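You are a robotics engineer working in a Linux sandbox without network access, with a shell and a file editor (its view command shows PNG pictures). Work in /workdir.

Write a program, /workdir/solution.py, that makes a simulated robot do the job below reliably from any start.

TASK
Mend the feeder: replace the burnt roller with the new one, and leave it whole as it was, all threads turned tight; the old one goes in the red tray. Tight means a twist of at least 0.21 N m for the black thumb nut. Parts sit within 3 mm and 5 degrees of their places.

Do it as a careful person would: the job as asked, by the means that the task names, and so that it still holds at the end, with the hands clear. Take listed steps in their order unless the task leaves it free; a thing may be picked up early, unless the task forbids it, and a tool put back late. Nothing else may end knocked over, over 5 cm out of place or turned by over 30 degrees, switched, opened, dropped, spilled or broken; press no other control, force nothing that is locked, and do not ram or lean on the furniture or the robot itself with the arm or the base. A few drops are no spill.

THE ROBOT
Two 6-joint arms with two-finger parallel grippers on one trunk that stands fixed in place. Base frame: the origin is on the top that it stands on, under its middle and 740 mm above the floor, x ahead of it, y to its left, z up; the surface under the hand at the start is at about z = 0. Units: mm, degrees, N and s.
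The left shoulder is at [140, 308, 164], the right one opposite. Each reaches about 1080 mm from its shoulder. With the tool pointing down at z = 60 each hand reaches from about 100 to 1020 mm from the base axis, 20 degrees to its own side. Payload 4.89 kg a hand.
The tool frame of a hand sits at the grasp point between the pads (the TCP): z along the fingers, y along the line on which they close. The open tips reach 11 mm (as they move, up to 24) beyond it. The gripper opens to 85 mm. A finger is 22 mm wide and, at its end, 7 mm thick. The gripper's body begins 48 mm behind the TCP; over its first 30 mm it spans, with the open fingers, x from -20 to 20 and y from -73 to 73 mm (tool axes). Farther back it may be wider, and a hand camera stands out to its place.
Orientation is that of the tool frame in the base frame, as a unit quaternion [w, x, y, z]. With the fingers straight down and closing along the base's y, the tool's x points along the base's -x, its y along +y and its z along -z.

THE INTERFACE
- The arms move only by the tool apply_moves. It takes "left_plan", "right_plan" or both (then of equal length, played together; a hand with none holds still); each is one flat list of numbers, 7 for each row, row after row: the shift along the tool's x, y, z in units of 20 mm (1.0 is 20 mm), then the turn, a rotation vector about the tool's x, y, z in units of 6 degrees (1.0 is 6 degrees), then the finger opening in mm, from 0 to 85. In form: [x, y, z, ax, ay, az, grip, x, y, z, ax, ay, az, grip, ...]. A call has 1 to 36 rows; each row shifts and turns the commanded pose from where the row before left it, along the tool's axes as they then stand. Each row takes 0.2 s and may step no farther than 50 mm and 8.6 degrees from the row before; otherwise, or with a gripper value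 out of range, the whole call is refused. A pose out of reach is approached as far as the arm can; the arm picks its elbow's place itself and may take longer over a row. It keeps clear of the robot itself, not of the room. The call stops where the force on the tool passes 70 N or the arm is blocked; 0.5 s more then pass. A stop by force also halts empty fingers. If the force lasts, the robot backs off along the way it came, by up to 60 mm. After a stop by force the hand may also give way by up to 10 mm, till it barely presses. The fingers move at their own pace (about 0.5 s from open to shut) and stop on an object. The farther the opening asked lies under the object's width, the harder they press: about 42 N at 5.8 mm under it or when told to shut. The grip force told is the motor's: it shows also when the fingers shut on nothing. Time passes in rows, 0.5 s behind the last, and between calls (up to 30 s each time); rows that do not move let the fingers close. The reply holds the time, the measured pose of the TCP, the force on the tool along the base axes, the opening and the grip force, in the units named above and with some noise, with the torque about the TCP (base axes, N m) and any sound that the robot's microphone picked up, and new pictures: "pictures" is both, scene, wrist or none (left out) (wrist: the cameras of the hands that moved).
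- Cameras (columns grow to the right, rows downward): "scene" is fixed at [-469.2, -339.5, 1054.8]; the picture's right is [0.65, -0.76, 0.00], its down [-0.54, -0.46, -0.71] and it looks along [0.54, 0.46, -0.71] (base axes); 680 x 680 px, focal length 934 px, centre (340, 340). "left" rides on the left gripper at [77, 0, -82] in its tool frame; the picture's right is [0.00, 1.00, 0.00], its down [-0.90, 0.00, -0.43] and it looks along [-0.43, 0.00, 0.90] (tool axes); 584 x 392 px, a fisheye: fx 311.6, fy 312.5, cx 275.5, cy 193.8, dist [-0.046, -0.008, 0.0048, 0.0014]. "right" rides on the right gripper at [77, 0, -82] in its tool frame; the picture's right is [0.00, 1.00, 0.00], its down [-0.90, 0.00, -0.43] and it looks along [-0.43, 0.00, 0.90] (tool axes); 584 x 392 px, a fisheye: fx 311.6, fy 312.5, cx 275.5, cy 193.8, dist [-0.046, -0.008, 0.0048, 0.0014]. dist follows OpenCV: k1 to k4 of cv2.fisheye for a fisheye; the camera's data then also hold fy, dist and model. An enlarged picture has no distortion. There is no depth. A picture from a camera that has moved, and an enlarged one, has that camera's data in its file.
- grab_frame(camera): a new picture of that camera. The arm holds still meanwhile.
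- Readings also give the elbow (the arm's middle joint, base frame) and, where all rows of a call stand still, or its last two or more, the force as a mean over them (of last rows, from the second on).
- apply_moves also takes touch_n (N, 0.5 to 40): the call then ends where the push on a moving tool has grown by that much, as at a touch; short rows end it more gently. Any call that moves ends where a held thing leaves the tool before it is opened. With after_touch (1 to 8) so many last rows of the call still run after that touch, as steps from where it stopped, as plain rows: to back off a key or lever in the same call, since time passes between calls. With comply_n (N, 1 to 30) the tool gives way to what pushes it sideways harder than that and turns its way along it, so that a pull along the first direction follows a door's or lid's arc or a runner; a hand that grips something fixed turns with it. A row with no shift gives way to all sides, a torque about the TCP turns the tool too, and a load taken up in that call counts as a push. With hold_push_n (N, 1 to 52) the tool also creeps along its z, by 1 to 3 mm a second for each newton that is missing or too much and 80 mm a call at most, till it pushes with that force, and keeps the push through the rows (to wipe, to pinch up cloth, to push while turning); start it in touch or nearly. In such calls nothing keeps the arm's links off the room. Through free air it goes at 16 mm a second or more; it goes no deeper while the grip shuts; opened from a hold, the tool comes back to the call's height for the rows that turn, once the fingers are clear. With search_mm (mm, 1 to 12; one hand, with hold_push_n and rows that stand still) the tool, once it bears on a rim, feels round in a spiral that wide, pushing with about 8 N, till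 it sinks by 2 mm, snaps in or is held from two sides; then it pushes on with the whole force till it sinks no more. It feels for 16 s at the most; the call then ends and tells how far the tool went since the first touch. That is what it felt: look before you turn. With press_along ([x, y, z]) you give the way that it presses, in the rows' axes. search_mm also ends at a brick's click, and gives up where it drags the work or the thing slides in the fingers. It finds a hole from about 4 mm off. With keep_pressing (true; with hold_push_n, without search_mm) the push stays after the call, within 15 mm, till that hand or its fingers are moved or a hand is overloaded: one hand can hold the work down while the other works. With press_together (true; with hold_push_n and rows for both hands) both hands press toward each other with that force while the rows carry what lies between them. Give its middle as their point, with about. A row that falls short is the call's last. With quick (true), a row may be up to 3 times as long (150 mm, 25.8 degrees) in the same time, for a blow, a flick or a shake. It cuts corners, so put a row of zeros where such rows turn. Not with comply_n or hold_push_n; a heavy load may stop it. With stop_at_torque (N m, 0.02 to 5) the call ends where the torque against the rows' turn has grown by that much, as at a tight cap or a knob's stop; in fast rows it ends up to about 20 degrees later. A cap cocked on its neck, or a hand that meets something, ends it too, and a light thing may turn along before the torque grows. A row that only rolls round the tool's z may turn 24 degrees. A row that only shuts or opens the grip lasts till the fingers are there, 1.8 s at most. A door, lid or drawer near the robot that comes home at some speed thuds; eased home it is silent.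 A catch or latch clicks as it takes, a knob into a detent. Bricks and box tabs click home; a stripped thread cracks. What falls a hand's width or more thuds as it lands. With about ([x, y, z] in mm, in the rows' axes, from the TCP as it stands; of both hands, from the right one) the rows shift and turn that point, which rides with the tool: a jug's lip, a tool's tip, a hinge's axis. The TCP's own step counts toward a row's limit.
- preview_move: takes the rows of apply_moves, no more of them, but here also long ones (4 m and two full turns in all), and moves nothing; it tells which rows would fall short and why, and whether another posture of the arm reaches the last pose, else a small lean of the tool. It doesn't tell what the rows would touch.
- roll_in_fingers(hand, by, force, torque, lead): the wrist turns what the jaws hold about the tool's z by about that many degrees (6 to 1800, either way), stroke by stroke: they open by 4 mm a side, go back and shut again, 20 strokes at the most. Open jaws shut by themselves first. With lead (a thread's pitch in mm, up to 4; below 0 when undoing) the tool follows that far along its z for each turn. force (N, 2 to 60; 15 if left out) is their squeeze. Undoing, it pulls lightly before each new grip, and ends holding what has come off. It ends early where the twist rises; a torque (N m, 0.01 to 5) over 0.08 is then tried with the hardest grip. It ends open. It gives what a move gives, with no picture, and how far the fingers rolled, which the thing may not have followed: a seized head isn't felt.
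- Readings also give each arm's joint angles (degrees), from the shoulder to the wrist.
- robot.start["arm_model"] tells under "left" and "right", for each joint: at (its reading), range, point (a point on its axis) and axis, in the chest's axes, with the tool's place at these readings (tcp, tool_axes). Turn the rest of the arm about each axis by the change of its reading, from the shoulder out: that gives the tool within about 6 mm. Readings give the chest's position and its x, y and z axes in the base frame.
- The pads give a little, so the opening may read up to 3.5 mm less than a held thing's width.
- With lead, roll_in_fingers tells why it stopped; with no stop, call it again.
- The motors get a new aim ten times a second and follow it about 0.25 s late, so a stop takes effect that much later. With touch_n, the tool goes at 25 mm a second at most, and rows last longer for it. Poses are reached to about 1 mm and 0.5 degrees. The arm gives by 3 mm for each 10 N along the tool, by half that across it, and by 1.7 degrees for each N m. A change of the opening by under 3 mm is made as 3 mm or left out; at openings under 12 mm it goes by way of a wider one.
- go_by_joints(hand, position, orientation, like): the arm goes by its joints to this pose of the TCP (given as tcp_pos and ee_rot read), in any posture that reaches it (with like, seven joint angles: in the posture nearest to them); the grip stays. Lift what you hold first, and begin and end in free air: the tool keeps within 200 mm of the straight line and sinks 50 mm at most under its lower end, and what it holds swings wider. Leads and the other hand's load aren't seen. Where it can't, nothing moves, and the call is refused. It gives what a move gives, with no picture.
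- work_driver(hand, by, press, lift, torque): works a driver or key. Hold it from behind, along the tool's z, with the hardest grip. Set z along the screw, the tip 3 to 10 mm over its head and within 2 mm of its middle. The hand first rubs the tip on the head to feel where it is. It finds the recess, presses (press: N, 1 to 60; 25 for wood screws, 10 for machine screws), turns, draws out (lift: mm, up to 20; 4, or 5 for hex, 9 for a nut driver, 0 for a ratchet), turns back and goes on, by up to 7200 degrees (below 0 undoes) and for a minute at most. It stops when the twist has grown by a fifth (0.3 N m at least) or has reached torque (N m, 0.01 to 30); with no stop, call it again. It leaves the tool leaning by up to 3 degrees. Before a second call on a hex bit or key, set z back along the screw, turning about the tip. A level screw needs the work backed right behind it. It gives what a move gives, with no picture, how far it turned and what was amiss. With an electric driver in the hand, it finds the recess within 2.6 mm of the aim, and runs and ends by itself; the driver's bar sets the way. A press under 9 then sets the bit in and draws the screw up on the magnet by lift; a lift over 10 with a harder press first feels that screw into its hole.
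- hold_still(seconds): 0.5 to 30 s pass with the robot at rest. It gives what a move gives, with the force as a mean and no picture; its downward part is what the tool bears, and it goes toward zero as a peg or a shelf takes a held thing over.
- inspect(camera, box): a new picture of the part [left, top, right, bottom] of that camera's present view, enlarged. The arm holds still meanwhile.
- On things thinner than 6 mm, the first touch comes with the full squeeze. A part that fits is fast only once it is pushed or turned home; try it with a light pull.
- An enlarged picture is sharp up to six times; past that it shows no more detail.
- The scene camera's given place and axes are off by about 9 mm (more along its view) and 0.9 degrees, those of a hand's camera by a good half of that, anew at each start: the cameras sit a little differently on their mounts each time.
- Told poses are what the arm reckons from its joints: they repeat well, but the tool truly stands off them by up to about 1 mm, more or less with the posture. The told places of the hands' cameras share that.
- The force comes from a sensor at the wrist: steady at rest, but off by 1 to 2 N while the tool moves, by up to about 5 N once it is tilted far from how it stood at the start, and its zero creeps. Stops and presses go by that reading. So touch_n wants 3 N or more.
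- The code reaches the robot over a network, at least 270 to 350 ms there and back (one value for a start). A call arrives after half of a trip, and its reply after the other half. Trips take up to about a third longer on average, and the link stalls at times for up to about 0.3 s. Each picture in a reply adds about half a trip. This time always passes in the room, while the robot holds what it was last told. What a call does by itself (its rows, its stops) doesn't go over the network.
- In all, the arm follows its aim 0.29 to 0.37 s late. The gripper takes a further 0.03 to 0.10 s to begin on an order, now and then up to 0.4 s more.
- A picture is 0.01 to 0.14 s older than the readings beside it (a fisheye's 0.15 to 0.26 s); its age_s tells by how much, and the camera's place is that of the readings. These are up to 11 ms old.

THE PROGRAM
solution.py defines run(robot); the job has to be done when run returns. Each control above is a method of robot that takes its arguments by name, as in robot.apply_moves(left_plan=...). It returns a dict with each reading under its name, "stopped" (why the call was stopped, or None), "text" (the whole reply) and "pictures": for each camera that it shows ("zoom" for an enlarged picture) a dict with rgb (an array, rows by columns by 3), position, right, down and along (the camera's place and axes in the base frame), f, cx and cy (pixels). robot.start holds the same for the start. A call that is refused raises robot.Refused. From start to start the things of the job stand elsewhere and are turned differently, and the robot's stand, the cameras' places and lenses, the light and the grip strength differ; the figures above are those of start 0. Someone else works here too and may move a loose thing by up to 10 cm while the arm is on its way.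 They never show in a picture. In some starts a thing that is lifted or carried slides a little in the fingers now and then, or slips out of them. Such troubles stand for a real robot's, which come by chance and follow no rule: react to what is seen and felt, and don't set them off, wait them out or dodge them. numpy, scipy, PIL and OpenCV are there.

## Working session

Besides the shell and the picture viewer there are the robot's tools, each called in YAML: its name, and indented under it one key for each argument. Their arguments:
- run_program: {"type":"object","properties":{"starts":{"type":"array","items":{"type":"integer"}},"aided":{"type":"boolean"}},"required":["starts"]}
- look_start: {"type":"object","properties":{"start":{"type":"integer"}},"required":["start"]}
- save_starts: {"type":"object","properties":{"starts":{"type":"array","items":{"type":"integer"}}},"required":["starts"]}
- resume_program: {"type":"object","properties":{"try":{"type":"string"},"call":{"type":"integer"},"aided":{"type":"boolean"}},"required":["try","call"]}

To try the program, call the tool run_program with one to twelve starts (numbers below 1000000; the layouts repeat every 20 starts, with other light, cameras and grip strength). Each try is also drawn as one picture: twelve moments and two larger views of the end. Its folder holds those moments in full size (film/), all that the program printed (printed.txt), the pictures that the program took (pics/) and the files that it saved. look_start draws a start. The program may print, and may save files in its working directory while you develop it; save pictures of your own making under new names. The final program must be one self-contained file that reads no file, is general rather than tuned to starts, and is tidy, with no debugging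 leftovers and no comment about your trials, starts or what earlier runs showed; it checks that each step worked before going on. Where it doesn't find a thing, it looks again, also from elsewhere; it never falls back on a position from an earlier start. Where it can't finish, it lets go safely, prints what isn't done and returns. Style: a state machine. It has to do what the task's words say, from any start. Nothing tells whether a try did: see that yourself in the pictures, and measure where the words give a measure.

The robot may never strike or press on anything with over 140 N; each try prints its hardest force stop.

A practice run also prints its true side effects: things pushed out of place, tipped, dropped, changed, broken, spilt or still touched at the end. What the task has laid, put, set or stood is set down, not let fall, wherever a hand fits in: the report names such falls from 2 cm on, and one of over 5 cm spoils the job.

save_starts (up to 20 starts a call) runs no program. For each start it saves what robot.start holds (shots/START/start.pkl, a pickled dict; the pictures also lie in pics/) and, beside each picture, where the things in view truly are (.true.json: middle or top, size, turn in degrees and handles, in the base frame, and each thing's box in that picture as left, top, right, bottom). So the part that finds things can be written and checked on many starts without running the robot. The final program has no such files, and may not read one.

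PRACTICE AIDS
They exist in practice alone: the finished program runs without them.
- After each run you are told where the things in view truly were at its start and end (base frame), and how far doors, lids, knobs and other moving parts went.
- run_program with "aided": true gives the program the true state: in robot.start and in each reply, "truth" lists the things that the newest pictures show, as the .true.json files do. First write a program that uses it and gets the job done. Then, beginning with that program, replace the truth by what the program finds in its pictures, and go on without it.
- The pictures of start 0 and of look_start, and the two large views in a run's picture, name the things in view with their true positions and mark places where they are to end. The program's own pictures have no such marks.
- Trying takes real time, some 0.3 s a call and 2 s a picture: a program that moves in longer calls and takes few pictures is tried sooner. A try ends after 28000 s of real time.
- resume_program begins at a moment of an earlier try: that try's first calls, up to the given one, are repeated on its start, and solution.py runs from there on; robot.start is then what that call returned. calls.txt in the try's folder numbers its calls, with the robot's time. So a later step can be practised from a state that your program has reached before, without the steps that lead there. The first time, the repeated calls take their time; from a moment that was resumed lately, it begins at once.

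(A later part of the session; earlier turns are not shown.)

```bash
cd /workdir && sed -n 1,400p src/6_job.py
```

```text
# ------------------------------------------------------------------- the job

class State(Enum):
    SURVEY = auto()
    CALIBRATE = auto()
    NEXT = auto()
    IDENTIFY = auto()
    LOCATE = auto()
    RESCUE = auto()
    UNSCREW = auto()
    PICK = auto()
    PARK = auto()
    SCRAP = auto()
    MOUNT = auto()
    PRESS = auto()
    TIGHTEN = auto()
    CHECK = auto()
    RECOVER = auto()
    GIVE_UP = auto()
    DONE = auto()


OVER_FEEDER = 130.0    # the foot of a load that passes over the feeder stays this high
NUT_OPENING = 38.0
PATIENCE = 60          # states that any one step may take


def grasp_on(kind, pose, yaw=0.0, tilt=0.0, tips=None):
    """The tool's pose for taking a thing; a tilt below 0 brings the camera's side down."""
    slant = math.sin(math.radians(tilt))
    aside = 8 * slant    # keeps the lower corner of a tilted pad on the thing
    lift = max(tips or kind.tips, 2 + (13 - abs(aside)) * abs(slant))
    return pose @ shift(z=lift) @ turn(z=yaw) @ DOWN @ turn(y=tilt) @ shift(aside, 0, -tip_reach(kind.width))


def resting_pose(kind, grip):
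    """The most upright pose over a spot in which a held part can be let go; None if there is none."""
    for lean in (0,) if kind.long else (0, 15, -15, 28, -28, 90, -90, 180):
        pose = turn(y=lean) @ inverse(kind.middle)
        pose = raised(pose, -np.vstack(kind.at(pose))[:, 2].min())
        room = height_over_table(carried(pose @ inverse(grip), hand_balls(kind.opening)))
        if room > -8:
            return raised(pose, max(0.0, 0.5 - room))
    return None


class Job:
    """Each state is a method that returns the next one; a Setback leads to RECOVER."""

    def __init__(self, robot):
        self.feeder, self.leaflet, self.tray = Thing(FEEDER), Thing(LEAFLET), Thing(TRAY)
        self.wall = Thing(WALL, Place.ROOM)
        self.nuts = [Thing(NUT, Place.FEEDER) for _ in range(2)]
        self.caps = [Thing(CAP, Place.FEEDER) for _ in range(2)]
        self.guard, self.bar, self.collar, self.old = (
            Thing(kind, Place.FEEDER) for kind in (GUARD, BAR, COLLAR, OLD_ROLLER))
        self.new = Thing(NEW_ROLLER)
        stack = [*self.nuts, self.guard, *self.caps, self.bar, self.collar]
        self.things = [self.feeder, self.leaflet, self.wall, self.tray, *stack, self.old, self.new]
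        self.steps = ([(part, Place.TABLE) for part in stack] + [(self.old, Place.TRAY)]
                      + [(part, Place.FEEDER) for part in (self.new, *stack[::-1])])
        self.unchecked = [self.old, *self.nuts]
        self.hands = [Hand(robot, name, self.things) for name in ("left", "right")]
        self.hands[0].other, self.hands[1].other = self.hands[1], self.hands[0]
        self.hand, self.refused = self.hands[0], robot.Refused
        self.table, self.views = Table(), []
        self.effort, self.resume = 0, State.SURVEY
        self.stroke, self.free_twist = 0, 0.0    # the room for turning a nut, and the twist with none

    @property
    def part(self):
        return self.steps[0][0]

    @property
    def hurried(self):
        """After many setbacks with one part, the checks by eye give way to those by feel."""
        return self.effort > PATIENCE / 2

    def run(self):
        state = State.SURVEY
        while state is not State.DONE:
            try:
                state = getattr(self, state.name.lower())()
            except (Setback, self.refused) as trouble:
                print(f"Setback in {state.name}: {trouble}.")
                state = State.RECOVER
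            self.effort += 1
            if self.effort > PATIENCE and state is not State.DONE:
                state = State.GIVE_UP

    # The states

    def survey(self):
        """Finds the feeder and the leaflet from high up, chooses a hand and moves the other away."""
        hands = sorted(self.hands, key=lambda hand: hand.side * hand.pose[1, 3])
        stances = [posture(hand.side, hand.aim) for hand in hands]
        for hand in hands:
            hand.move(at_height(hand.aim, 410), 35)
        for yaw, tilt in ((180, 25), (180, 0), (240, 10), (120, 10)):
            for hand in hands:
                hand.travel(shift(260, hand.side * 200, 410) @ turn(z=hand.side * yaw) @ DOWN @ turn(y=tilt))
                stances.append(posture(hand.side, hand.aim))
                self.look_round(hand)
            guard = best_of((match for view in self.views for match in find(GUARD, view, [], 88)), 0.17)
            if guard is not None:
                break
        else:
            raise Setback("the feeder is nowhere to be seen")
        self.place_feeder(guard if guard[:2, 1] @ guard[:2, 3] > 0 else guard @ turn(z=180))
        self.leaflet.pose = find_leaflet(self.views, self.feeder.pose)
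        self.place_wall(stances)
        self.hand = self.hands[0 if guard[1, 3] > 0 else 1]
        self.rest(self.hand.other)
        self.resume = State.CALIBRATE
        return State.CALIBRATE

    def calibrate(self):
        """Sees the guard from four sides, which fixes both the feeder's place and the camera's seat."""
        hand, close_ups = self.hand, []
        for roll, height in ((-135, 320), (-45, 180), (45, 320), (135, 180)):
            tools = [upright_tool(hand.side, raised(self.feeder.pose, height + more), roll) for more in (0, 60, 110)]
            if any(hand.clearance(tool, hand.surroundings()) > 12 and hand.travel(tool) for tool in tools):
                self.look_round(hand)
                close_ups.append(hand.zoom(self.guard.solids(), 15))
        if len(close_ups) < 3:
            raise Setback("the feeder cannot be seen from enough sides")
        seeds = [self.guard.pose @ shift(along) for along in (0, -10, 10, -20, 20, -30, 30)]
        if not any(self.match_guard(seed, close_ups) for seed in seeds):
            hand.lens.mount, self.resume = np.eye(4), State.SURVEY
            raise Setback("the guard's outline does not fit the pictures")
        for thing in (self.tray, self.new):
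            if not self.spot(thing, self.views):
                self.search(thing)
        self.resume, self.effort = State.NEXT, 0
        return State.NEXT

    def next(self):
        """Decides what the part whose turn it is still needs."""
        if not self.steps:
            return State.CHECK
        part, goal = self.steps[0]
        if part.pose is None:
            return State.IDENTIFY
        if part.place is Place.LOST:
            return State.LOCATE
        if part.place is Place.AWKWARD:
            return State.RESCUE
        if part.place is Place.HAND:
            return {Place.TABLE: State.PARK, Place.TRAY: State.SCRAP, Place.FEEDER: State.MOUNT}[goal]
        if part.place is not goal:
            return State.UNSCREW if part.kind is NUT and part.place is Place.FEEDER else State.PICK
        if goal is Place.FEEDER and part.kind in (NUT, CAP) and not part.fast:
            return State.TIGHTEN if part.kind is NUT else State.PRESS
        print(f"The {part.kind.name} is {goal.value}.")
        self.steps.pop(0)
        self.effort = 0
        return State.NEXT

    def identify(self):
        """Tells the burnt roller from the metal one by the colour of their tops."""
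        hand, shafts = self.hand, [self.feeder.pose @ shift(u) for u in (-SHAFT, SHAFT)]
        tools = [raised(self.feeder.pose, 100) @ turn(z=yaw) @ DOWN for yaw in range(0, 360, 45)]
        for tool in hand.ranked(tools, obstacles=hand.surroundings([self.feeder]))[:4]:
            if hand.travel(hover(tool)):
                view = hand.zoom([apply(shaft, drum(22, (18, 66))) for shaft in shafts])
                brown = [view.sample(view.colour("brown"), view.pixels(apply(shaft, drum(18, (66,))))[None]).mean()
                         for shaft in shafts]
                if max(brown) > 2 * min(brown) + 0.15:
                    shaft = shafts[int(np.argmax(brown))]
                    self.old.pose = self.old.home = raised(shaft, PLATE_TOP)
                    self.collar.pose = self.collar.home = raised(self.old.pose, OLD_ROLLER.height)
                    return State.NEXT
        raise Setback("it is not clear which roller is burnt")

    def locate(self):
        """Looks for a part that has fallen or been moved: on its own pins, then round about."""
        hand, part = self.hand, self.part
        hand.set_opening(85)
        if apart(part.pose, part.home) < 80 and self.sits_on_pins(part):
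            part.place = Place.FEEDER
        elif not self.track_down(part):
            self.effort += PATIENCE // 3
            raise Setback(f"the {part.kind.name} is nowhere to be seen")
        print(f"Found the {part.kind.name} {part.place.value}.")
        return State.NEXT

    def rescue(self):
        """Takes a part that lies awkwardly by any grip that fits, and sets it down in the open."""
        hand, part = self.hand, self.part
        opening, toppled = part.kind.width + 11, lean_of(part.pose) > 30
        hand.set_opening(opening)
        grasps, part.place = self.odd_grasps(part, opening), Place.LOST
        grasp = hand.go_above(grasps, 130)
        if grasp is None and part is self.old and apart(part.pose @ part.kind.middle, self.tray.pose) < 45:
            part.place = Place.TRAY
            return State.NEXT
        if grasp is None:
            self.effort += PATIENCE // 6
            raise Setback(f"no grip fits on the {part.kind.name}")
        hand.barred.append(grasp)
        self.go_down_on(grasp, opening)
        self.close_on(part, 4)
        hand.barred.pop()
        self.take_up(part, inverse(grasp) @ facing(part, grasp))
        hand.move(hover(grasp, 130), 14)
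        self.park()
        if toppled:
            part.place = Place.LOST
        return State.NEXT

    def unscrew(self):
        """Turns a nut off stroke by stroke, with a light pull after each to feel whether it is free."""
        hand, nut = self.hand, self.part
        span = self.go_above_nut(nut, -1)
        if not self.confirm(nut, 3):
            raise Setback("the thumb nut is not on its stud")
        nut.home, weight = at_height(nut.pose, nut.home[2, 3]), hand.force[2]
        lag = (heading(nut.pose) - heading(hand.aim)) % 45
        grasp = grasp_on(NUT, nut.pose, heading(hand.aim) + lag - heading(nut.pose))
        self.go_down_on(grasp, NUT_OPENING)
        self.close_on(nut)
        for stroke in [span - lag] + [span] * math.ceil(11 * 360 / span):
            poses = helix(hand.aim, -stroke, PITCH if hand.aim[2, 3] < grasp[2, 3] + 9 else 0)
            hand.play(poses + [raised(poses[-1], 2.5)] * 4)
            if hand.force[2] - weight > -3:
                self.take_up(nut, inverse(grasp) @ nut.pose)
                return State.NEXT
            self.grip_anew(poses[-1], span)
        raise Setback("the thumb nut does not come off")

    def pick(self):
        """Takes a part off the feeder or up from the table."""
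        hand, part = self.hand, self.part
        grasp = self.reach_for(part)
        self.go_down_on(grasp, part.kind.opening)
        grip = inverse(grasp) @ part.pose
        if part.place is not Place.FEEDER and not self.hurried and not self.is_still_there(part):
            raise Setback(f"the {part.kind.name} is no longer between the fingers")
        self.close_on(part)
        grip[::2, 3] = (inverse(hand.pose) @ part.pose)[::2, 3]
        if part.place is Place.FEEDER:
            held = hand.pose @ grip
            part.home = shift(*held[:2, 3], part.home[2, 3]) @ turn(z=heading(held))
            self.new.home = self.old.home
        self.take_up(part, grip)
        return State.NEXT

    def park(self):
        """Sets the part in the hand down on a bare piece of the table."""
        hand, kind = self.hand, self.hand.load.kind
        to_tool = resting_pose(kind, hand.grip) @ inverse(hand.grip)
        for spot in itertools.islice(self.bare_places(kind), 40):
            places = [spot @ turn(z=yaw) for yaw in range(0, 360, 180 if kind.long else 30)]
            places = [place for place in places if hand.ranked([grasp_on(kind, place)], kind.opening)]
            tool = hand.go_above(hand.ranked([place @ to_tool for place in places], kind.opening)[:3])
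            if tool is not None and self.looks_bare(spot, kind):
                self.set_down(tool, Place.TABLE)
                return State.NEXT
        raise Setback(f"there is no room for the {kind.name}")

    def scrap(self):
        """Stands the burnt roller in the tray, after a fresh look at where that is."""
        hand, part = self.hand, self.hand.load
        for _ in range(5):
            before = self.tray.pose
            tool = hand.go_above(self.ways_into_tray(hand.grip), 110)
            if tool is None:
                part.tilts = [tilt for tilt in (0, -15, -30, 15, 30)
                              if differences(grip := inverse(grasp_on(part.kind, np.eye(4), 0, tilt)), hand.grip)[1] > 5
                              and next(self.ways_into_tray(grip), None) is not None]
                print("The burnt roller needs another grip to go into the tray.")
                return State.PARK
            if not self.confirm(self.tray, 12):
                self.search(self.tray)
            elif differences(before, self.tray.pose).max() < 4:
                self.set_down(tool, Place.TRAY)
                return State.NEXT
        raise Setback("the tray is not where it was seen")

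    def mount(self):
        """Lowers a part over its pins until it sits."""
        hand, part = self.hand, self.hand.load
        if lean_of(hand.grip) < 177:
            return State.PARK
        height = OVER_FEEDER - part.home[2, 3]
        if part.kind is NUT:
            self.go_above_nut(part, 1, height)
            part.home = part.home @ turn(z=heading(hand.aim @ hand.grip) - heading(part.home))
        seat = part.home @ inverse(hand.grip)
        if not hand.travel(raised(seat, height), [seat]):
            raise Setback("there is no way to the feeder")
        self.free_twist = hand.twist
        if not self.hurried and self.has_slid():
            print(f"The {part.kind.name} has slid in the fingers; taking it anew.")
            return State.PARK
        self.thread_on(part, seat)
        if part.kind in (NUT, CAP):
            part.place, part.pose, hand.load = Place.FEEDER, part.home, None
        else:
            self.leave(part)
        return State.NEXT

    def press(self):
        """Pushes a cap home."""
        hand, cap = self.hand, self.part
        seat = grasp_on(CAP, cap.home)
        if abs(hand.gap - CAP.width) > 2:
            self.go_down_on(self.reach_for(cap), CAP.opening)
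            self.close_on(cap)
        hand.move(raised(hand.aim, -22), 1, touch_n=33)
        left = hand.pose[2, 3] - seat[2, 3]
        if left > 1.5:
            raise Setback(f"the cap stays {left:.1f} mm too high")
        self.leave(cap)
        cap.fast = True
        return State.NEXT

    def tighten(self):
        """Runs a nut down its thread, slowly for the last of it, and turns it tight by the measured twist."""
        hand, nut = self.hand, self.part
        seat = grasp_on(NUT, nut.home)
        if abs(hand.gap - NUT.width) > 2:
            self.go_above_nut(nut, 1)
            self.free_twist = hand.twist
            self.go_down_on(at_height(hand.aim, seat[2, 3] + 0.5), NUT_OPENING)
            self.close_on(nut)
        left = self.stroke
        for _ in range(math.ceil(12 * 360 / self.stroke)):
            start = hand.aim
            far = start[2, 3] - PITCH * left / 360 > seat[2, 3] + 0.8
            poses = [at_height(pose, max(pose[2, 3], seat[2, 3]))
                     for pose in helix(start, left, PITCH, 22.5 if far else 5)]
            if hand.play(poses, stop_at_torque=0.1) or hand.twist - self.free_twist > 0.1:
                left -= (heading(start) - heading(hand.aim) + 10) % 360 - 10
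                left -= self.turn_tight(left)
                if hand.twist - self.free_twist > TIGHT:
                    self.leave(nut)
                    nut.fast = True
                    return State.NEXT
            else:
                left = 0
            back = 45 * math.floor((self.stroke - left) / 45 + 0.01)
            self.grip_anew(shift(*(seat - hand.aim)[:2, 3]) @ hand.aim, -back)
            left += back
        raise Setback("the thumb nut does not get tight")

    def check(self):
        """Looks the finished work over; a part that is not seen in its place is done once more."""
        hand = self.hand
        hand.set_opening(85)
        while self.unchecked:
            part = self.unchecked.pop()
            tools = [grasp_on(part.kind, raised(part.pose, 40), yaw) for yaw in range(0, 360, 45)]
            hand.go_above(hand.ranked(tools, obstacles=hand.surroundings([self.feeder])))
            if not self.confirm(part, 2.5 if part.place is Place.FEEDER else 12):
                self.steps.append((part, part.place))
                part.place, part.fast = Place.LOST, False
                return State.NEXT
        hand.travel(at_height(hand.aim, 300))
        print("The feeder is mended.")
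        return State.DONE

    def recover(self):
        """Brings the hand back into free air, with its load if it still has it."""
        hand, part = self.hand, self.hand.load
        if hand.has_lost_load():
            part.place, part.pose, hand.load = Place.LOST, levelled(hand.pose @ hand.grip), None
        elif not part and hand.opening < hand.gap - 3:
            hand.set_opening(hand.gap + 10)
        hand.move(hover(hand.aim, max(0.0, 185 - hand.aim[2, 3])), 5, touch_n=30)
        return State.PARK if hand.load else self.resume

    def give_up(self):
        """Lets go safely and tells what is left."""
        for last_act in (self.recover, lambda: self.hand.load and self.park(),
                         lambda: self.hand.travel(at_height(self.hand.aim, 300))):
            try:
                last_act()
            except (Setback, self.refused) as trouble:
                print(f"While letting go: {trouble}.")
        for part, goal in self.steps:
            print(f"Not done: the {part.kind.name} {goal.value}.")
        return State.DONE

    # Finding things

    def place_feeder(self, guard):
        self.feeder.pose = at_height(guard, 0)
        seats = [(self.guard, 0, 88), (self.bar, 0, 78), (self.nuts[0], -STUD, 91), (self.nuts[1], STUD, 91),
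                 (self.caps[0], -SHAFT, 88), (self.caps[1], SHAFT, 88)]
        for part, u, z in seats:
            part.pose = part.home = self.feeder.pose @ shift(u, 0, z)

    def match_guard(self, guard, views):
        """Fits the feeder's place and the camera's seat together; tells whether the pictures agree."""
        self.hand.lens.mount = np.eye(4)
        for reaches, mount_doubt in (((14, 11, 8, 5), (6, 6, 6, 0.7, 0.7, 0.7)),
                                     ((3, 2, 1.2, 0.8), (3, 3, 3, 0.5, 0.5, 0.5))):
```

```bash
cd /workdir && sed -n 400,800p src/6_job.py
```

```text
                                     ((3, 2, 1.2, 0.8), (3, 3, 3, 0.5, 0.5, 0.5))):
            self.place_feeder(guard)
            guard, support = fit(GUARD, guard, views, (10, 10, 0, 0, 0, 5), reaches,
                                 self.blockers(self.guard), mount_doubt)
        self.place_feeder(guard)
        return support > 0.5

    def place_wall(self, stances):
        """Takes the room to end just behind the farthest that has been seen bare or an arm has been."""
        back = inverse(self.feeder.pose)
        arms = carried(back, np.vstack([arm_balls(stance) for stance in stances if stance]))
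        top = apply(back, self.table.cells[self.table.room_at(self.table.cells) > 20])
        self.wall.pose = self.feeder.pose @ shift(y=np.append(top[:, 1], arms[:, 1] + arms[:, 3]).max() + 5)

    def rest(self, hand):
        """Moves an arm high up over the table and as far from the feeder as there is room for."""
        obstacles = hand.surroundings()
        rests = [upright_tool(hand.side, base_of(hand.side) @ turn(z=azimuth) @ shift(radius, 0, 560), 0)
                 for azimuth in range(-90, 91, 5) for radius in (290, 340, 400)]
        rests = [rest for rest in rests if hand.clearance(rest, obstacles) > 3]
        rests.sort(key=lambda rest: -min(self.table.room_at(rest[:3, 3]), 120) - min(apart(rest, self.feeder.pose), 600))
        if not any(hand.travel(rest) for rest in rests[:8]):
            raise Setback("the idle arm cannot get out of the way")

    def look_round(self, hand):
        self.views.append(hand.look())
        self.table.add(self.views[-1])

    def blockers(self, thing, same=None):
        """The solids that may hide some of a thing."""
        solids = self.hand.load.kind.at(self.hand.pose @ self.hand.grip) if self.hand.load else []
        others = [other for other in self.things if other not in (thing, same) and other.pose is not None]
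        if thing.place is not Place.FEEDER:
            return solids + [solid for other in others for solid in other.solids()
                             if other.place is Place.TABLE and (thing.place, other) != (Place.TRAY, self.tray)]
        top = thing.pose[2, 3] + (3 if thing is self.guard else thing.kind.height)
        pins = [drum(5, (top, z), (side * u, 0), 12) for side in (-1, 1)
                for u, z in ((STUD, STUD_TOP), (SHAFT, SHAFT_TOP))
                if z > top and not (thing is self.guard and u == SHAFT)]
        return ([apply(self.feeder.pose, pin) for pin in pins]
                + [solid for other in others for solid in other.solids()
                   if other.place is Place.FEEDER and other.pose[2, 3] >= thing.pose[2, 3]
                   and (other.kind is NUT or other.kind is thing.kind)])

    def confirm(self, thing, doubt):
        """Takes a close look at a thing and corrects its pose; False if it is not there."""
        view = self.hand.zoom(thing.solids(), doubt + 4)
        pose, support = fit_standing(thing.kind, thing.pose, view, self.blockers(thing), doubt)
        if support > 0.5:
            thing.pose = pose
        return support > 0.5

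    def is_still_there(self, part):
        view = self.hand.zoom(part.solids(), 6)
        return fit(part.kind, part.pose, [view], (1.5, 1.5, 0, 0, 0, 1), (2.5, 2.5), self.blockers(part))[1] > 0.6

    def sits_on_pins(self, part):
        """Looks whether a part is at its home, or held up a little over it, and corrects its pose."""
        hand, seated = self.hand, Thing(part.kind, Place.FEEDER)
        seated.pose = part.home
        if apart(hand.aim, part.home) > 5 or hand.aim[2, 3] > part.home[2, 3] + 160:
            tools = [grasp_on(part.kind, raised(part.home, 10), yaw) for yaw in (0, 180)]
            hand.go_above(hand.ranked(tools, obstacles=hand.surroundings([self.feeder])))
        view = hand.zoom(seated.solids(), 14)
        doubt = (0.4, 0.4, 4, 0, 0, 10 if part.kind.period else 0)
        seeds = [raised(part.home, z) @ turn(z=yaw) for z in (0, 6) for yaw in (range(0, 45, 15) if part.kind is NUT else [0])]
        pose, support = max((fit(part.kind, seed, [view], doubt, (3, 2, 1.5, 1, 0.7), self.blockers(seated, part))
                             for seed in seeds), key=lambda result: result[1])
        if support > 0.5:
            part.pose = pose
        return support > 0.5

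    def spot(self, thing, views):
        """Looks for a thing standing on the table in wide views, and corrects its pose."""
        pose = best_of(match for view in views for match in find(thing.kind, view, self.blockers(thing)))
        if pose is not None:
            if thing.pose is not None and thing.kind.long and abs(wrap(heading(pose) - heading(thing.pose))) > 90:
                pose = pose @ turn(z=180)
            thing.pose = pose
        return pose is not None

    def wide_views(self, near):
        """Pictures from high up: first round a place, if one is given, then all round the feeder."""
        hand, feeder = self.hand, self.feeder.pose
        places = [] if near is None else [shift(*feeder[:3, 1] * v) @ near for v in (0, 120, -120)]
        places += [feeder @ shift(u, v) for u in (0, 250, -250, 480, -480) for v in (-150, 120)]
        for place in places:
            tools = [shift(*place[:2, 3], 230) @ turn(z=yaw) @ DOWN @ turn(y=tilt)
                     for yaw in range(0, 360, 45) for tilt in (15, -10)]
            if any(hand.travel(hover(tool)) for tool in hand.ranked(tools)[:2]):
                yield hand.look()

    def search(self, thing):
        if not any(self.spot(thing, [view]) for view in self.wide_views(thing.pose)):
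            raise Setback(f"the {thing.kind.name} is nowhere to be seen")

    def track_down(self, part):
        """Tries every place where a lost part seems to lie, from ever wider looks."""
        fell, views, tried = levelled(part.pose), [], []
        for view in self.wide_views(fell):
            views.append(view)
            standing = self.spot(part, [view])
            guesses = [part.pose] if standing else []
            if len(views) in (3, 5):
                guesses = itertools.chain(guesses, itertools.islice(self.likely_places(part, fell, views), 4))
            for guess in guesses:
                if all(differences(guess, other)[0] > 12 for other in tried):
                    tried.append(guess)
                    if self.examine(part, guess):
                        return True
            if standing and self.hurried:
                part.place = Place.TABLE
                return True
        part.pose = fell
        return False

    def likely_places(self, part, fell, views):
        """Where a part may have come to lie, on the table or on the feeder, the likeliest first."""
        kind = part.kind
        if kind.long:
            yield at_height(fell, STUD_TOP)
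            return
        grid = block(*[np.arange(-320, 321, 4)] * 2, (0,)) + fell[:3, 3]
        u, v, _ = np.abs(apply(inverse(self.feeder.pose), grid)).T
        ledges = ((125, 55, PLATE_TOP), (108, 24, 90), (46, 24, 112))
        points = np.vstack([grid + (0, 0, (kind.width + kind.height) / 4)]
                           + [grid[(u < a) & (v < b)] + (0, 0, z + kind.height / 2) for a, b, z in ledges])
        room = distances(np.pad(points, ((0, 0), (0, 1))), self.in_detail(part))
        points = points[room > 0.35 * min(kind.width, kind.height)]
        score = np.sort([stands_out(kind, view, points) for view in views], axis=0)[-2:].mean(0)
        score /= 1 + np.hypot(*(points - fell[:3, 3])[:, :2].T) / np.where(points[:, 2] > 24, 80, 500)
        while score.max() > 0.02:
            best = points[score.argmax()]
            yield shift(*best) @ inverse(kind.middle)
            score[np.linalg.norm(points - best, axis=1) < kind.width] = 0

    def in_detail(self, part):
        """What stands round a stray part, with the feeder piece by piece."""
        feeder = self.feeder.pose
        pins = [(side * u, radius, top) for side in (-1, 1)
                for u, radius, top in ((STUD, 8, 78), (STUD, 4, STUD_TOP), (SHAFT, 5, SHAFT_TOP))]
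        pins += [(u, radius, top) for u in (-SHAFT, SHAFT) for radius, top in ((21.5, 66), (12, 78))
                 if self.old.home is None or apart(feeder @ shift(u), self.old.home) > SHAFT]
        mounted = [thing for thing in self.things if thing.place is Place.FEEDER and thing.pose is not None]
        return (self.hand.surroundings([self.feeder, part]) + obstacles_of(self.feeder)[:1]
                + [rod(*apply(feeder, [(u, 0, 0), (u, 0, top)]), radius) for u, radius, top in pins]
                + [obstacle for thing in mounted for obstacle in obstacles_of(thing)])

    def examine(self, part, guess):
        """Looks closely from two sides at how a part lies; False if it is not there."""
        hand, kind, obstacles = self.hand, part.kind, self.in_detail(part)
        middle, views = (guess @ kind.middle)[:3, 3], []
        for tilt in (0, -20, 35):
            tools = [shift(*middle) @ turn(z=yaw) @ DOWN @ turn(y=tilt) @ shift(z=-150) for yaw in range(0, 360, 30)]
            for tool in hand.ranked(tools):
                eye = hand.camera.moved(tool).pose[:3, 3]
                if (len(views) < 2 and all(np.linalg.norm(eye - view.pose[:3, 3]) > 120 for view in views)
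                        and distances(beads(eye, middle, kind.width / 3, 20)[:-2], obstacles).min() > 0
                        and hand.travel(tool)):
                    views.append(hand.zoom([middle + kind.length / 2 * block((-1, 1), (-1, 1), (0,))], 16))
        pose, support = fit_fallen(kind, guess, views) if len(views) == 2 else (None, 0)
        if support > 0.5:
            standing = lean_of(pose) < 22 and abs((pose @ kind.middle)[2, 3] - kind.height / 2) < 3.5
            part.place, part.pose = (Place.TABLE, levelled(pose)) if standing else (Place.AWKWARD, pose)
        return support > 0.5

    def has_slid(self):
        """Looks whether the load still sits in the fingers as it was taken."""
        hand, kind = self.hand, self.hand.load.kind
        held = hand.pose @ hand.grip
        doubt = (4, 0.5, 4, 0.5, 6, 10 if kind is NUT else 0.5)
        pose, support = fit(kind, held, [hand.zoom(kind.at(held), 6)], doubt, (5, 3, 1.5, 1, 0.7))
        step = step_between(held, pose)
        return support < 0.4 or np.hypot(step[0], step[2]) > 2.4 or abs(step[4]) > 3.5

    # Taking things

    def grasps(self, part):
        """The clear ways to take a part, by tilt; a long one is always taken the same way round."""
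        hand, kind = self.hand, part.kind
        mounted = part.place is Place.FEEDER
        yaws = range(0, 360, 180 if mounted or kind.long else kind.period or 15)
        if kind.long and not mounted:
            yaws = [0]
        for tilt in [0] if mounted else part.tilts or (0, -10, 10, -20, 20, -30, 30, -40):
            yield from hand.ranked([grasp_on(kind, part.pose, yaw, tilt) for yaw in yaws], kind.opening,
                                   hand.surroundings([part, self.feeder] if mounted else [part]))[:3]

    def odd_grasps(self, part, opening):
        """The clear ways to take a part that lies anyhow; first those that can set it upright."""
        kind, lean, obstacles = part.kind, math.radians(lean_of(part.pose)), self.in_detail(part)
        depth = (kind.height * abs(math.cos(lean)) + kind.width * math.sin(lean)) / 2
        if kind.long or math.sin(lean) < 0.35:
            yaws = heading(part.pose) + np.arange(0, 360, kind.period or 30)
        else:
            yaws = heading(part.pose @ turn(y=90)) + np.array([0, 180])
        choices = []
        for along in {GUARD: (0, -35, 35), BAR: (0, -35, 35, -70, 70)}.get(kind, (0,)):
            foot = shift(*(part.pose @ kind.middle @ shift(along))[:3, 3]) @ shift(z=-depth)
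            for tilt in range(-40, 51, 10):
                tools = [grasp_on(kind, foot, yaw, tilt, depth / 2) for yaw in yaws]
                for tool in self.hand.ranked(tools, opening, obstacles)[:4]:
                    if (rest := resting_pose(kind, inverse(tool) @ facing(part, tool))) is not None:
                        choices.append((3 * lean_of(rest) + abs(tilt) + abs(along) / 2, tool))
        return [tool for _, tool in sorted(choices, key=lambda choice: choice[0])]

    def reach_for(self, part):
        """Hovers over a part, following it if it has been moved, and returns the pose to take it in."""
        hand = self.hand
        hand.set_opening(part.kind.opening)
        for _ in range(5):
            grasp = hand.go_above(self.grasps(part))
            if grasp is None:
                if part.place is not Place.FEEDER:
                    part.place = Place.AWKWARD if self.examine(part, part.pose) else Place.LOST
                raise Setback(f"the {part.kind.name} cannot be taken in the usual way")
            part.pose = before = part.pose @ turn(z=heading(grasp) - heading(part.pose))
            if self.confirm(part, 2.5 if part.place is Place.FEEDER else 12):
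                grasp = part.pose @ inverse(before) @ grasp
                if apart(before, part.pose) < 6 and posture(hand.side, grasp):
                    return grasp
            elif part.place is Place.FEEDER:
                raise Setback(f"the {part.kind.name} is not on the feeder")
            else:
                break
        part.place = Place.LOST
        raise Setback(f"the {part.kind.name} is not where it was seen")

    def go_down_on(self, grasp, opening):
        hand = self.hand
        approach = line(hand.aim, hover(grasp, 75), 15)
        hand.play(approach, [opening] * len(approach))
        if hand.play(line(hand.aim, hover(grasp, 20), 5) + line(hover(grasp, 20), grasp, 5), touch_n=8):
            raise Setback("the fingers met something on the way down")

    def close_on(self, part, tolerance=2.5):
        self.hand.set_opening(0)
        if abs(self.hand.gap - part.kind.width) > tolerance:
            raise Setback(f"the fingers closed to {self.hand.gap} mm, not on the {part.kind.name}")

    def take_up(self, part, grip):
        """Lifts the part in the fingers clear of what it stood on."""
        hand, mounted = self.hand, part.place is Place.FEEDER
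        hand.load, hand.grip, part.place, part.fast = part, grip, Place.HAND, False
        if not mounted:
            hand.play(line(hand.aim, raised(hand.aim, 20), 7) + line(raised(hand.aim, 20), hover(hand.aim, 60), 14))
        elif hand.move(raised(hand.aim, OVER_FEEDER - (hand.aim @ grip)[2, 3]), 4, touch_n=40):
            hand.let_go(part.kind.opening)
            part.place, part.pose = Place.FEEDER, part.home
            raise Setback(f"the {part.kind.name} sticks")

    # Putting things down

    def bare_places(self, kind):
        """Places on the table with room for a part, the handiest first."""
        hand, places, costs = self.hand, [], []
        spots = self.table.cells[::2, ::2].reshape(-1, 3)
        reach = np.linalg.norm(spots - base_of(hand.side)[:3, 3], axis=1)
        past_trunk = np.linalg.norm(np.linspace(spots, self.feeder.pose[:3, 3], 12), axis=2).min(0)
        usable = (reach > 270) & (reach < 720) & (past_trunk > 150) & (self.table.room_at(spots) > 40)
        spots, cramped = spots[usable], np.maximum(0, 360 - reach[usable])
        way = np.linalg.norm(spots - self.feeder.pose[:3, 3], axis=1)
        for yaw in heading(self.feeder.pose) + np.arange(0, 180, 30 if kind.long else 180):
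            balls = carried(turn(z=yaw), load_balls(kind)) + np.pad(spots, ((0, 0), (0, 1)))[:, None]
            room = distances(balls.reshape(-1, 4), hand.surroundings()).reshape(balls.shape[:2])
            room = np.minimum(room, self.table.room_at(balls) - kind.width / 2).min(1)
            places += [(spot, yaw) for spot in spots[room > 35]]
            costs += list((way + cramped - 2 * np.minimum(room, 70))[room > 35])
        tried = []
        for index in np.argsort(costs):
            spot, yaw = places[index]
            if all(np.linalg.norm(spot - other) > 35 for other in tried):
                tried.append(spot)
                yield shift(*spot) @ turn(z=yaw)

    def looks_bare(self, place, kind):
        """Checks from above that nothing has come to lie where a part is to go."""
        hand = self.hand
        shown, green = self.table.read(hand.look(), [apply(hand.pose @ hand.grip, 1.15 * s) for s in kind.solids])
        local = np.abs(apply(inverse(place), self.table.cells))
        shown &= (local[..., 0] < kind.length / 2 + 15) & (local[..., 1] < kind.width / 2 + 15)
        return (shown & ~green).sum() < 4 + 0.1 * shown.sum()

    def ways_into_tray(self, grip):
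        for offsets in (((0, 0),), [(x, y) for x in (-18, 18) for y in (-8, 8)],
                        [(x, y) for x in (-33, 33) for y in (-16, 0, 16)]):
            yield from self.hand.ranked([self.tray.pose @ shift(x, y, TRAY_FLOOR) @ turn(z=yaw) @ inverse(grip)
                                         for x, y in offsets for yaw in range(0, 360, 15)], OLD_ROLLER.opening)[:4]

    def set_down(self, tool, place):
        """Lowers the load until it stands, lets go and checks that it has stayed there."""
        hand, part = self.hand, self.hand.load
        stood = tool @ hand.grip
        touched = (hand.play(line(hand.aim, hover(tool, 20), 5) + line(hover(tool, 20), raised(tool, 6), 3), touch_n=6)
                   or hand.move(raised(tool, -6), 1, touch_n=4))
        if not touched or (hand.pose[2, 3] - tool[2, 3] > 26 and not self.hurried):
            raise Setback(f"the {part.kind.name} found no footing")
        hand.let_go(part.kind.opening)
        part.place, part.pose = place, raised(levelled(stood), TRAY_FLOOR if place is Place.TRAY else 0)
        clear = hover(tool, max(20, hand.aim[2, 3] - tool[2, 3]))
        hand.play(line(hand.aim, clear, 8) + line(clear, hover(tool), 20))
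        if lean_of(stood) > 5 or not self.confirm(part, 12):
            part.place = Place.LOST

    def thread_on(self, part, seat):
        """Feels a part onto its pins, trying a little to each side wherever it sticks."""
        hand = self.hand
        top = STUD_TOP if part.kind.long or part.kind is NUT else SHAFT_TOP
        slack = 11.0 if part.kind is NUT else 6.5    # a nut rests on its thread, a cap on its bead

        def goes_on():
            hand.move(at_height(hand.aim, seat[2, 3] - 4), 2, touch_n=7)
            return hand.pose[2, 3] - seat[2, 3] < slack

        hand.move(raised(seat, top - part.home[2, 3] + 3), 5, touch_n=8)
        offsets = [(radius * math.cos(a), radius * math.sin(a))
                   for radius in (1.2, 2.4) for a in np.arange(6) * np.pi / 3 + radius]
        for offset in offsets if part.kind.long else offsets[6::2]:
            if goes_on():
                return
            if not part.kind.long:
                hand.feel_in()
                if goes_on():
                    return
            hand.move(at_height(shift(*offset) @ seat, hand.pose[2, 3] + 2.5), 2)
        raise Setback(f"the {part.kind.name} does not go onto its pins")

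    def leave(self, part):
        """Lets go of a part on the feeder and rises; unless it is seen to stay there, feels for it."""
        hand, grasp = self.hand, self.hand.aim
        opening = NUT_OPENING if part.kind is NUT else part.kind.opening
        hand.let_go(opening)
        part.place, part.pose = Place.LOST, part.home
        hand.move(hover(grasp), 15)
        if not self.sits_on_pins(part):
            self.go_down_on(grasp, opening)
            self.close_on(part)
            hand.set_opening(opening)
            hand.move(hover(grasp), 15)
        part.place, part.pose = Place.FEEDER, at_height(part.pose, part.home[2, 3])

    # Turning nuts

    def go_above_nut(self, nut, sense, height=90.0):
        """Hovers at the start of the longest clear stroke (1 tightens) and returns its angle."""
        hand = self.hand
        obstacles, grasp = hand.surroundings([self.feeder]), grasp_on(NUT, nut.home)
        rolls = np.arange(-165, 166, 7.5)
        room = np.array([min(hand.clearance(upright_tool(hand.side, raised(grasp, z), roll), obstacles, NUT_OPENING)
                             for z in (0, 20, 50, 90)) for roll in rolls])
        for span in (315, 270, 225, 180, 135, 90, 45):
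            least = np.lib.stride_tricks.sliding_window_view(np.minimum(room, 20), round(span / 7.5) + 1).min(1)
            first = int(np.argmax(least - 0.01 * np.abs(rolls[:len(least)] + span / 2)))
            tool = upright_tool(hand.side, grasp, rolls[first] + (span if sense < 0 else 0))
            if least[first] > 0 and hand.travel(raised(tool, height), [tool, *helix(tool, sense * span)]):
                self.stroke = span
                return span
        raise Setback("there is no room to turn the thumb nut")

    def grip_anew(self, pose, angle):
        """Opens on a nut, rolls back and closes again."""
        back = helix(pose, angle)
        self.hand.play([pose] * 4 + back + back[-1:] * 3,
                       [0] * 3 + [NUT_OPENING] * (len(back) + 3) + [0])
        if abs(self.hand.gap - NUT.width) > 2.5:
            raise Setback("the thumb nut is no longer between the fingers")

    def turn_tight(self, room):
        """Turns on in small steps until the twist is enough or the room is used up; returns the angle."""
        hand, turned = self.hand, 0.0
        while (missing := TIGHT - (hand.twist - self.free_twist)) >= 0 and turned < min(room, 90) - 1:
            angle = min(np.clip(missing / 0.035, 2.5, 8), room - turned)
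            hand.play(helix(hand.aim, angle, 0, 3))
            turned += angle
        return turned


def best_of(matches, least=0.35):
    score, pose = max(matches, key=lambda match: match[0], default=(0, None))
    return pose if score > least else None


def facing(part, tool):
    """The part's pose; a round one is spun on its axis so that the fingers close along its y."""
    if part.kind.long:
        return part.pose
    return part.pose @ turn(z=heading(inverse(part.pose) @ tool @ turn(z=90)) + 90)


def run(robot):
    Job(robot).run()
```

```bash
cd /workdir && cat build.py devtail.py ed.py mock.py exp_drop.py t17.py
```

```text
import glob,sys
src=''.join(open(f).read() for f in sorted(glob.glob('/workdir/src/*.py')))
if 'final' not in sys.argv: src+=open('/workdir/devtail.py').read()
for a in sys.argv[1:]:
    if a.startswith('exp_'): src+=open('/workdir/'+a).read()
compile(src,'solution.py','exec'); open('/workdir/solution.py','w').write(src); print(len(src.split('\n')),'lines')


# ---- development wrapper
import pickle as _pk, time as _tm, sys as _sys, traceback as _tb
_LOG = []; _T0 = _tm.time()
def _log(*a):
    with open('log.txt', 'a') as f: f.write(' '.join(str(x) for x in a) + '\n')
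_print = print
_SAID = []
def print(*a):
    _log('>>>', *a); _SAID.append(' '.join(map(str, a)))
class _Proxy:
    def __init__(s, r): s._r = r; s.start = r.start; s.Refused = r.Refused; s.n = 0; s.t = 0; s.truth = None
    def __getattr__(s, name):
        def call(**k):
            who = [f.f_code.co_name for f in _frames() if 'self' in f.f_locals and isinstance(f.f_locals['self'], Job) and f.f_code.co_name not in ('run',) and not f.f_code.co_name.startswith('<')]
            s.n += 1
            if s.n > 1000 or _tm.time() - _T0 > 3300: raise SystemError('WATCHDOG')
            r = getattr(s._r, name)(**k)
            extra = ' / '.join(l[:160] for l in r.get('text', '').split('\n') if l and not l.startswith(('left_', 'right_', 'time', 'chest', 'right joints allow', 'left joints allow', 'truth')))
            extra = extra.replace('the force on the tool changed by as much as was asked', 'touch').split('; the commanded pose now lies')[0]
            if name == 'apply_moves':
                h = 'left' if 'left_plan' in k else 'right'; s.t = r['time']
                w, x, y, z = r[h + '_ee_rot']; R = np.eye(4); R[:3, :3] = Rotation.from_quat([x, y, z, w]).as_matrix()
                _log(f"{s.n} t{r['time']:.0f} {'<'.join(who[:2])} {h[0]}{len(k[h + '_plan']) // 7}", r[h + '_tcp_pos'], f"y{heading(R):.1f} l{180 - lean_of(R):.1f} F", r.get(h + '_mean force') or r[h + '_force'], 'T', r[h + '_torque'], 'g', r[h + '_finger_gap'], r[h + '_finger_force'], {a: b for a, b in k.items() if 'plan' not in a} or '', extra)
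            elif name == 'preview_move':
                if 'every row' not in extra: _log(s.n, 'PREVIEW', '<'.join(who[:2]), extra[:130])
            elif name not in ('inspect', 'grab_frame'): _log(s.n, name, k, extra)
            if r.get('truth'):
                s.truth = r['truth']
            return r
        return call
def _frames():
    f = _sys._getframe()
    while f: yield f; f = f.f_back
_N = [0]
def _dump(tag, kind, pose0, pose, support, view, blockers):
    _N[0] += 1; name = f'f{_N[0]:03d}_{tag}_{kind.name.split()[-1]}'
    st = step_between(pose0, pose)
    tr = getattr(_JOB[0].hand.robot, 'truth', None) or []
    tr = tr['things'] if isinstance(tr, dict) else tr
    tr = [(t.get('centre'), t.get('yaw'), t.get('tilt')) for t in tr if kind.name.split()[-1] in t['name'] and 'centre' in t and np.hypot(*(np.array(t['centre'][:2]) - pose[:2, 3])) < 130]
    _log('   FIT', name, f'sup {support:.2f} step', np.round(st, 2).tolist(), 'at', np.round(pose[:3, 3], 1).tolist(), round(heading(pose), 1), tr or '')
    im = view.raw.copy(); P = outline(view, kind, pose, view.fingers() + list(blockers))[0]
    for p in (view.pixels(P) if len(P) else []): cv2.circle(im, (int(p[0] * 8), int(p[1] * 8)), 4, (0, 255, 255), -1, cv2.LINE_AA, 3)
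    cv2.imwrite(name + '.jpg', im[..., ::-1])
    d = {k: v for k, v in view.__dict__.items() if k not in ('cache', 'lens', 'raw')}
    _pk.dump(dict(view=d, png=cv2.imencode('.png', view.raw)[1], lens=view.lens.__dict__, kind=kind.name, pose0=pose0, pose=pose, blockers=list(blockers)), open(name + '.pkl', 'wb'))
_dump0 = _dump
def _dump(*a):
    try: _dump0(*a)
    except Exception as e: _log('DUMP FAILED', repr(e))
_fit_standing, _fit = fit_standing, fit
def fit_standing(kind, pose, view, blockers, doubt=10.0):
    r = _fit_standing(kind, pose, view, blockers, doubt); who = _sys._getframe(1).f_code.co_name
    if who != 'find': _dump(_sys._getframe(2).f_code.co_name.strip('<>'), kind, pose, *r, view, blockers)
    return r
def fit(kind, pose, views, doubt, reaches, blockers=(), mount_doubt=(0,) * 6):
    r = _fit(kind, pose, views, doubt, reaches, blockers, mount_doubt); who = _sys._getframe(1).f_code.co_name
    if who == '<genexpr>' and _sys._getframe(2).f_code.co_name == 'sits_on_pins': who = 'sits_on_pins'
    if who in dir(Job): _dump(who, kind, pose, *r, views[-1], blockers)
    return r
_JOB = []
def run(robot):
    job = Job(_Proxy(robot)); _JOB.append(job); t0 = _tm.time()
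    try: job.run()
    except Exception as e: _log(_tb.format_exc()); _print(_tb.format_exc()[-700:] if not isinstance(e, SystemError) else e)
    _print(f'{_tm.time() - t0:.0f}s real, cpu {_tm.process_time():.0f};', ' | '.join(dict.fromkeys(s[:80] for s in _SAID if not s.endswith(('on the table.', 'on the feeder.', 'in the red tray.')) or not s.startswith('The')))[:600])
def sub(f, a, b, n=1):
    s=open(f).read(); assert s.count(a)>=1, (f,a[:60])
    if n==1: assert s.count(a)==1,(f,a[:60],s.count(a))
    open(f,'w').write(s.replace(a,b))
def between(f,a,b,new):
    s=open(f).read(); i=s.index(a); j=s.index(b,i); open(f,'w').write(s[:i]+new+s[j:])
G='src/1_shapes.py'; P='src/2_parts.py'; V='src/3_vision.py'; R='src/4_room.py'; H='src/5_hand.py'; J='src/6_job.py'
from dev import *
import time,sys
m=module()
TRAYS={4:(270,-355,-70),7:(400,-470,-45),15:(150,-130,-70),16:(150,-110,-70),18:(215,-305,-50),19:(270,-300,-80)}
class Fake:
    class Refused(Exception): pass
    def __init__(s,k):
        s.start=pickle.load(open(f'shots/{k}/start.pkl','rb')); s.st=dict(s.start); s.t=0; s.job=None; s.P={}
        for h in('left','right'):
            w,x,y,z=s.st[h+'_ee_rot']; T=m.shift(*s.st[h+'_tcp_pos']); T[:3,:3]=m.Rotation.from_quat([x,y,z,w]).as_matrix(); s.P[h]=T
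    def preview_move(s,**k): return {'text':'every row is in reach'}
    def apply_moves(s,**k):
        h='left' if 'left_plan' in k else 'right'; rows=np.array(k[h+'_plan']).reshape(-1,7); T=s.P[h]; assert len(rows)<=36
        who=[f.f_code.co_name for f in frames()]; stop=None
        for r in rows:
            assert np.linalg.norm(r[:3])*20<=50 and (np.linalg.norm(r[3:6])*6<=8.6 or (abs(r[5])*6<=24 and np.abs(r[[0,1,3,4]]).max()<1e-3)),(r,who)
            T=m.nudged(T,r[:6]*[20,20,20,6,6,6]); st=m.posture(1 if h=='left' else -1,T); assert st,(T,who); b=m.carried(m.inverse(s.F),m.arm_balls(st)); s.far=max(s.far,(b[:,1]+b[:,3]).max())
        if k.get('touch_n')==4: T=m.raised(T,5); stop='touch'
        if 'thread_on' in who and k.get('touch_n') in(5,7): T=m.raised(T,4); stop='touch'
        if k.get('touch_n')==33: T=m.raised(T,22); stop='touch'
        s.P[h]=T; s.t+=1+.2*len(rows); q=m.Rotation.from_matrix(T[:3,:3]).as_quat(); g=rows[-1,6]
        if s.job.steps and g==0: g=s.job.part.kind.width
        s.st.update({h+'_tcp_pos':list(T[:3,3]),h+'_ee_rot':[q[3],*q[:3]],h+'_finger_gap':g,'stopped':stop,h+'_torque':[0,0,.4 if 'stop_at_torque' in k and T[2,3]<118.6 else 0]})
        return s.st
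def frames():
    f=sys._getframe()
    while f: yield f; f=f.f_back
def test(k):
    R=Fake(k); J=m.Job(R); R.job=J; T=truth(k); c,y=feeder(k); said=[]
    m.print=lambda *a: said.append(' '.join(map(str,a)))
    P=lambda t:m.shift(*t['centre'][:2])@m.turn(z=t['yaw'])
    F=m.shift(*c)@m.turn(z=y); tray=P(T['red tray']) if 'red tray' in T else m.shift(*TRAYS[k][:2])@m.turn(z=TRAYS[k][2])
    R.F=F; R.far=0; loc=m.apply(m.inverse(F),J.table.cells); bare=(abs(loc[...,0])<700)&(loc[...,1]>-330)&(loc[...,1]<300)
    for b in((0,0,90),(60,420,110),(60,-420,110)): bare&=np.hypot(J.table.cells[...,0]-b[0],J.table.cells[...,1]-b[1])>b[2]
    J.table.bare=bare
    m.find=lambda *a:[(1,m.raised(F,88))]; m.find_leaflet=lambda *a:P(T['leaflet']); m.fit=lambda kind,pose,*a:(pose,1)
    J.look_round=lambda h:J.views.append(0); J.confirm=J.sits_on_pins=lambda *a:True; J.sight=lambda t,d:t.pose; J.looks_bare=lambda *a:True; m.Hand.zoom=lambda *a:None
    def spot(t,v): t.pose=tray if t is J.tray else P(T['new roller']); return True
    J.spot=spot
    def ident():
        J.old.pose=J.old.home=F@m.shift(22.25,0,18); J.collar.pose=J.collar.home=m.raised(J.old.pose,48); return m.State.NEXT
    J.identify=ident; parks=[]; sd=J.set_down
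    def set_down(tool,place): parks.append(f"{J.hand.load.kind.name.split()[-1]}{np.int32(m.apply(m.inverse(F),tool[:3,3])[:2]).tolist()}"+(f'tilt{180-m.lean_of(tool):.0f}' if m.lean_of(tool)<178 else '')); sd(tool,place)
    J.set_down=set_down
    t=time.time(); J.run()
    print(k,f'{R.t:.0f}s cpu {time.time()-t:.0f}s',f'wall {m.apply(m.inverse(F),J.wall.pose[:3,3])[1]:.0f} arm {R.far:.0f} rest {np.int32(J.hand.other.aim[:2,3])}',' '.join(parks).replace(', ',','),[s for s in said if not s.startswith('The') or 'grip' in s][:4],sep=" ")
for k in (map(int,sys.argv[1:]) if len(sys.argv)>1 else range(20)): test(k)


# ---- experiment: drop parts beside their pins and record how they land
_DONE = set(); _RNG = np.random.default_rng(int(abs(hash(_tm.time()))) % 2**32)
def _pack(view):
    d = {k: v for k, v in view.__dict__.items() if k not in ('cache', 'lens', 'raw')}
    return dict(view=d, png=cv2.imencode('.png', view.raw)[1], lens=dict(view.lens.__dict__))
def _truth(hand):
    tr = getattr(hand.robot, 'truth', None) or []
    return tr['things'] if isinstance(tr, dict) else tr
_travel = Hand.travel
def _drop_travel(self, goal, beyond=()):
    job, part = _JOB[0], self.load
    if not part or id(part) in _DONE: return _travel(self, goal, beyond)
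    _DONE.add(id(part))
    if part.kind.long and _RNG.random() < 0.55: return _travel(self, goal, beyond)
    if part is job.new:
        away = self.aim; _travel(self, goal, beyond); goal = away
    d = _RNG.uniform(4, 60); way = (goal - self.aim)[:2, 3]; way = way / np.linalg.norm(way)
    poses = line(self.aim, shift(*way * d) @ self.aim @ turn(z=_RNG.uniform(-0.25, 0.25) * d), 20)
    self.load = None
    self.play(poses + poses[-1:] * 2, [0] * len(poses) + [part.kind.opening] * 2)
    fell = self.pose @ self.grip
    self.set_opening(85); self.move(at_height(self.aim, 200))
    part.pose = None
    wide, close, seen = [], [], {}
    key = part.kind.name.split()[-1] if 'roller' not in part.kind.name else part.kind.name
    def note():
        for t in _truth(self):
            if key in t['name'] and 'centre' in t: seen[tuple(t['centre'])] = t
    for yaws in ((0, 30, -30), (180, 150, 210), (90, 270)):
        tools = [shift(*fell[:2, 3], 230) @ turn(z=heading(job.feeder.pose) + 90 + yaw) @ DOWN @ turn(y=15) for yaw in yaws]
        if any(_travel(self, hover(tool)) for tool in self.ranked(tools)[:2]):
            wide.append(_pack(self.look())); note()
    others = [o.pose[:2, 3] for o in job.things if o.kind is part.kind and o.pose is not None]
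    mine = [t for t in seen.values() if all(np.hypot(*(np.array(t['centre'][:2]) - o)) > 6 for o in others)]
    t = mine[0] if mine else None
    if t:
        c = np.array(t['centre']); loc = apply(inverse(job.feeder.pose), c)
        _print('DROP', part.kind.name, 'from', np.round(apply(inverse(job.feeder.pose), fell[:3, 3])).tolist(), 'to', np.round(loc).tolist(), 'tilt', t['tilt'])
        for yaws in ((0, 30, -30), (180, 150, 210)):
            tools = [shift(*c[:2], max(c[2] + 25, 75)) @ turn(z=heading(job.feeder.pose) + 90 + yaw) @ DOWN for yaw in yaws]
            if any(_travel(self, hover(tool)) for tool in self.ranked([raised(x, 0) for x in tools], skip=[job.feeder])[:2]):
                close.append(_pack(self.zoom([c + part.kind.length / 2 * block((-1, 1), (-1, 1), (-0.5, 0.5))], 14)))
        part.pose = shift(*c[:2]) @ turn(z=t['yaw'])
    else:
        _print('DROP', part.kind.name, 'from', np.round(apply(inverse(job.feeder.pose), fell[:3, 3])).tolist(), 'not seen'); part.pose = shift(2000, 0)
    _pk.dump(dict(kind=part.kind.name, index=job.things.index(part), fell=fell, truth=t, wide=wide, close=close,
                  things=[(o.kind.name, o.place.name, o.pose, o.home) for o in job.things]), open(f'drop{len(_DONE)}.pkl', 'wb'))
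    part.place = job.steps[0][1]
    if part is job.new: raise SystemError('experiment over')
    raise Setback('dropped')
Hand.travel = _drop_travel
_give_up = Job.give_up
PATIENCE = 12
from t12 import *
import pickle
def fit_tumbled(kind, middle, views):
    ways = [turn(), turn(y=180)] + [turn(z=yaw) @ turn(y=90) for yaw in range(0, 360, 45)]
    def evidence(result):
        return (2 * result[1] - 1) * sum(len(outline(view, kind, result[0], view.fingers())[0]) for view in views)
    rough = [fit(kind, shift(*middle) @ way @ shift(z=-kind.height / 2), views, (8, 8, 8, 15, 15, 20 if kind.period else 0), (8, 6, 4, 3, 2)) for way in ways]
    fine = [fit(kind, pose, views, (2, 2, 2, 8, 8, 10 if kind.period else 0), (2, 1.2, 0.8)) for pose, _ in rough]
    return max(fine, key=evidence), fine
if __name__=='__main__':
    rng=np.random.default_rng(0); half=int(sys.argv[1]); tiles=[]
    for i,(d,K,c,T) in enumerate(cases()):
        if K.long or len(d['close'])<2 or i%2!=half: continue
        views=[dev.unpack(m,w) for w in d['close']]; t0=time.time()
        (p,s),all_=fit_tumbled(K,c+rng.normal(0,2.5,3),views)
        e=apply(p,(0,0,K.height/2))-c
        bad=np.linalg.norm(e)>3 or abs(lean_of(p)-d['truth']['tilt'])>12
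        print(d['name'],K.name[-6:],f"z{c[2]:.0f} t{d['truth']['tilt']} -> t{lean_of(p):.0f} e{np.linalg.norm(e):.1f} s{s:.2f} {time.time()-t0:.0f}s",'BAD' if bad else '')
        if bad: tiles+=[dev.label(dev.draw(m,v,K,p),d['name']+f" t{d['truth']['tilt']}>{lean_of(p):.0f}",220) for v in views]
    pickle.dump(tiles,open(f'/tmp/tiles{half}.pkl','wb'))
```

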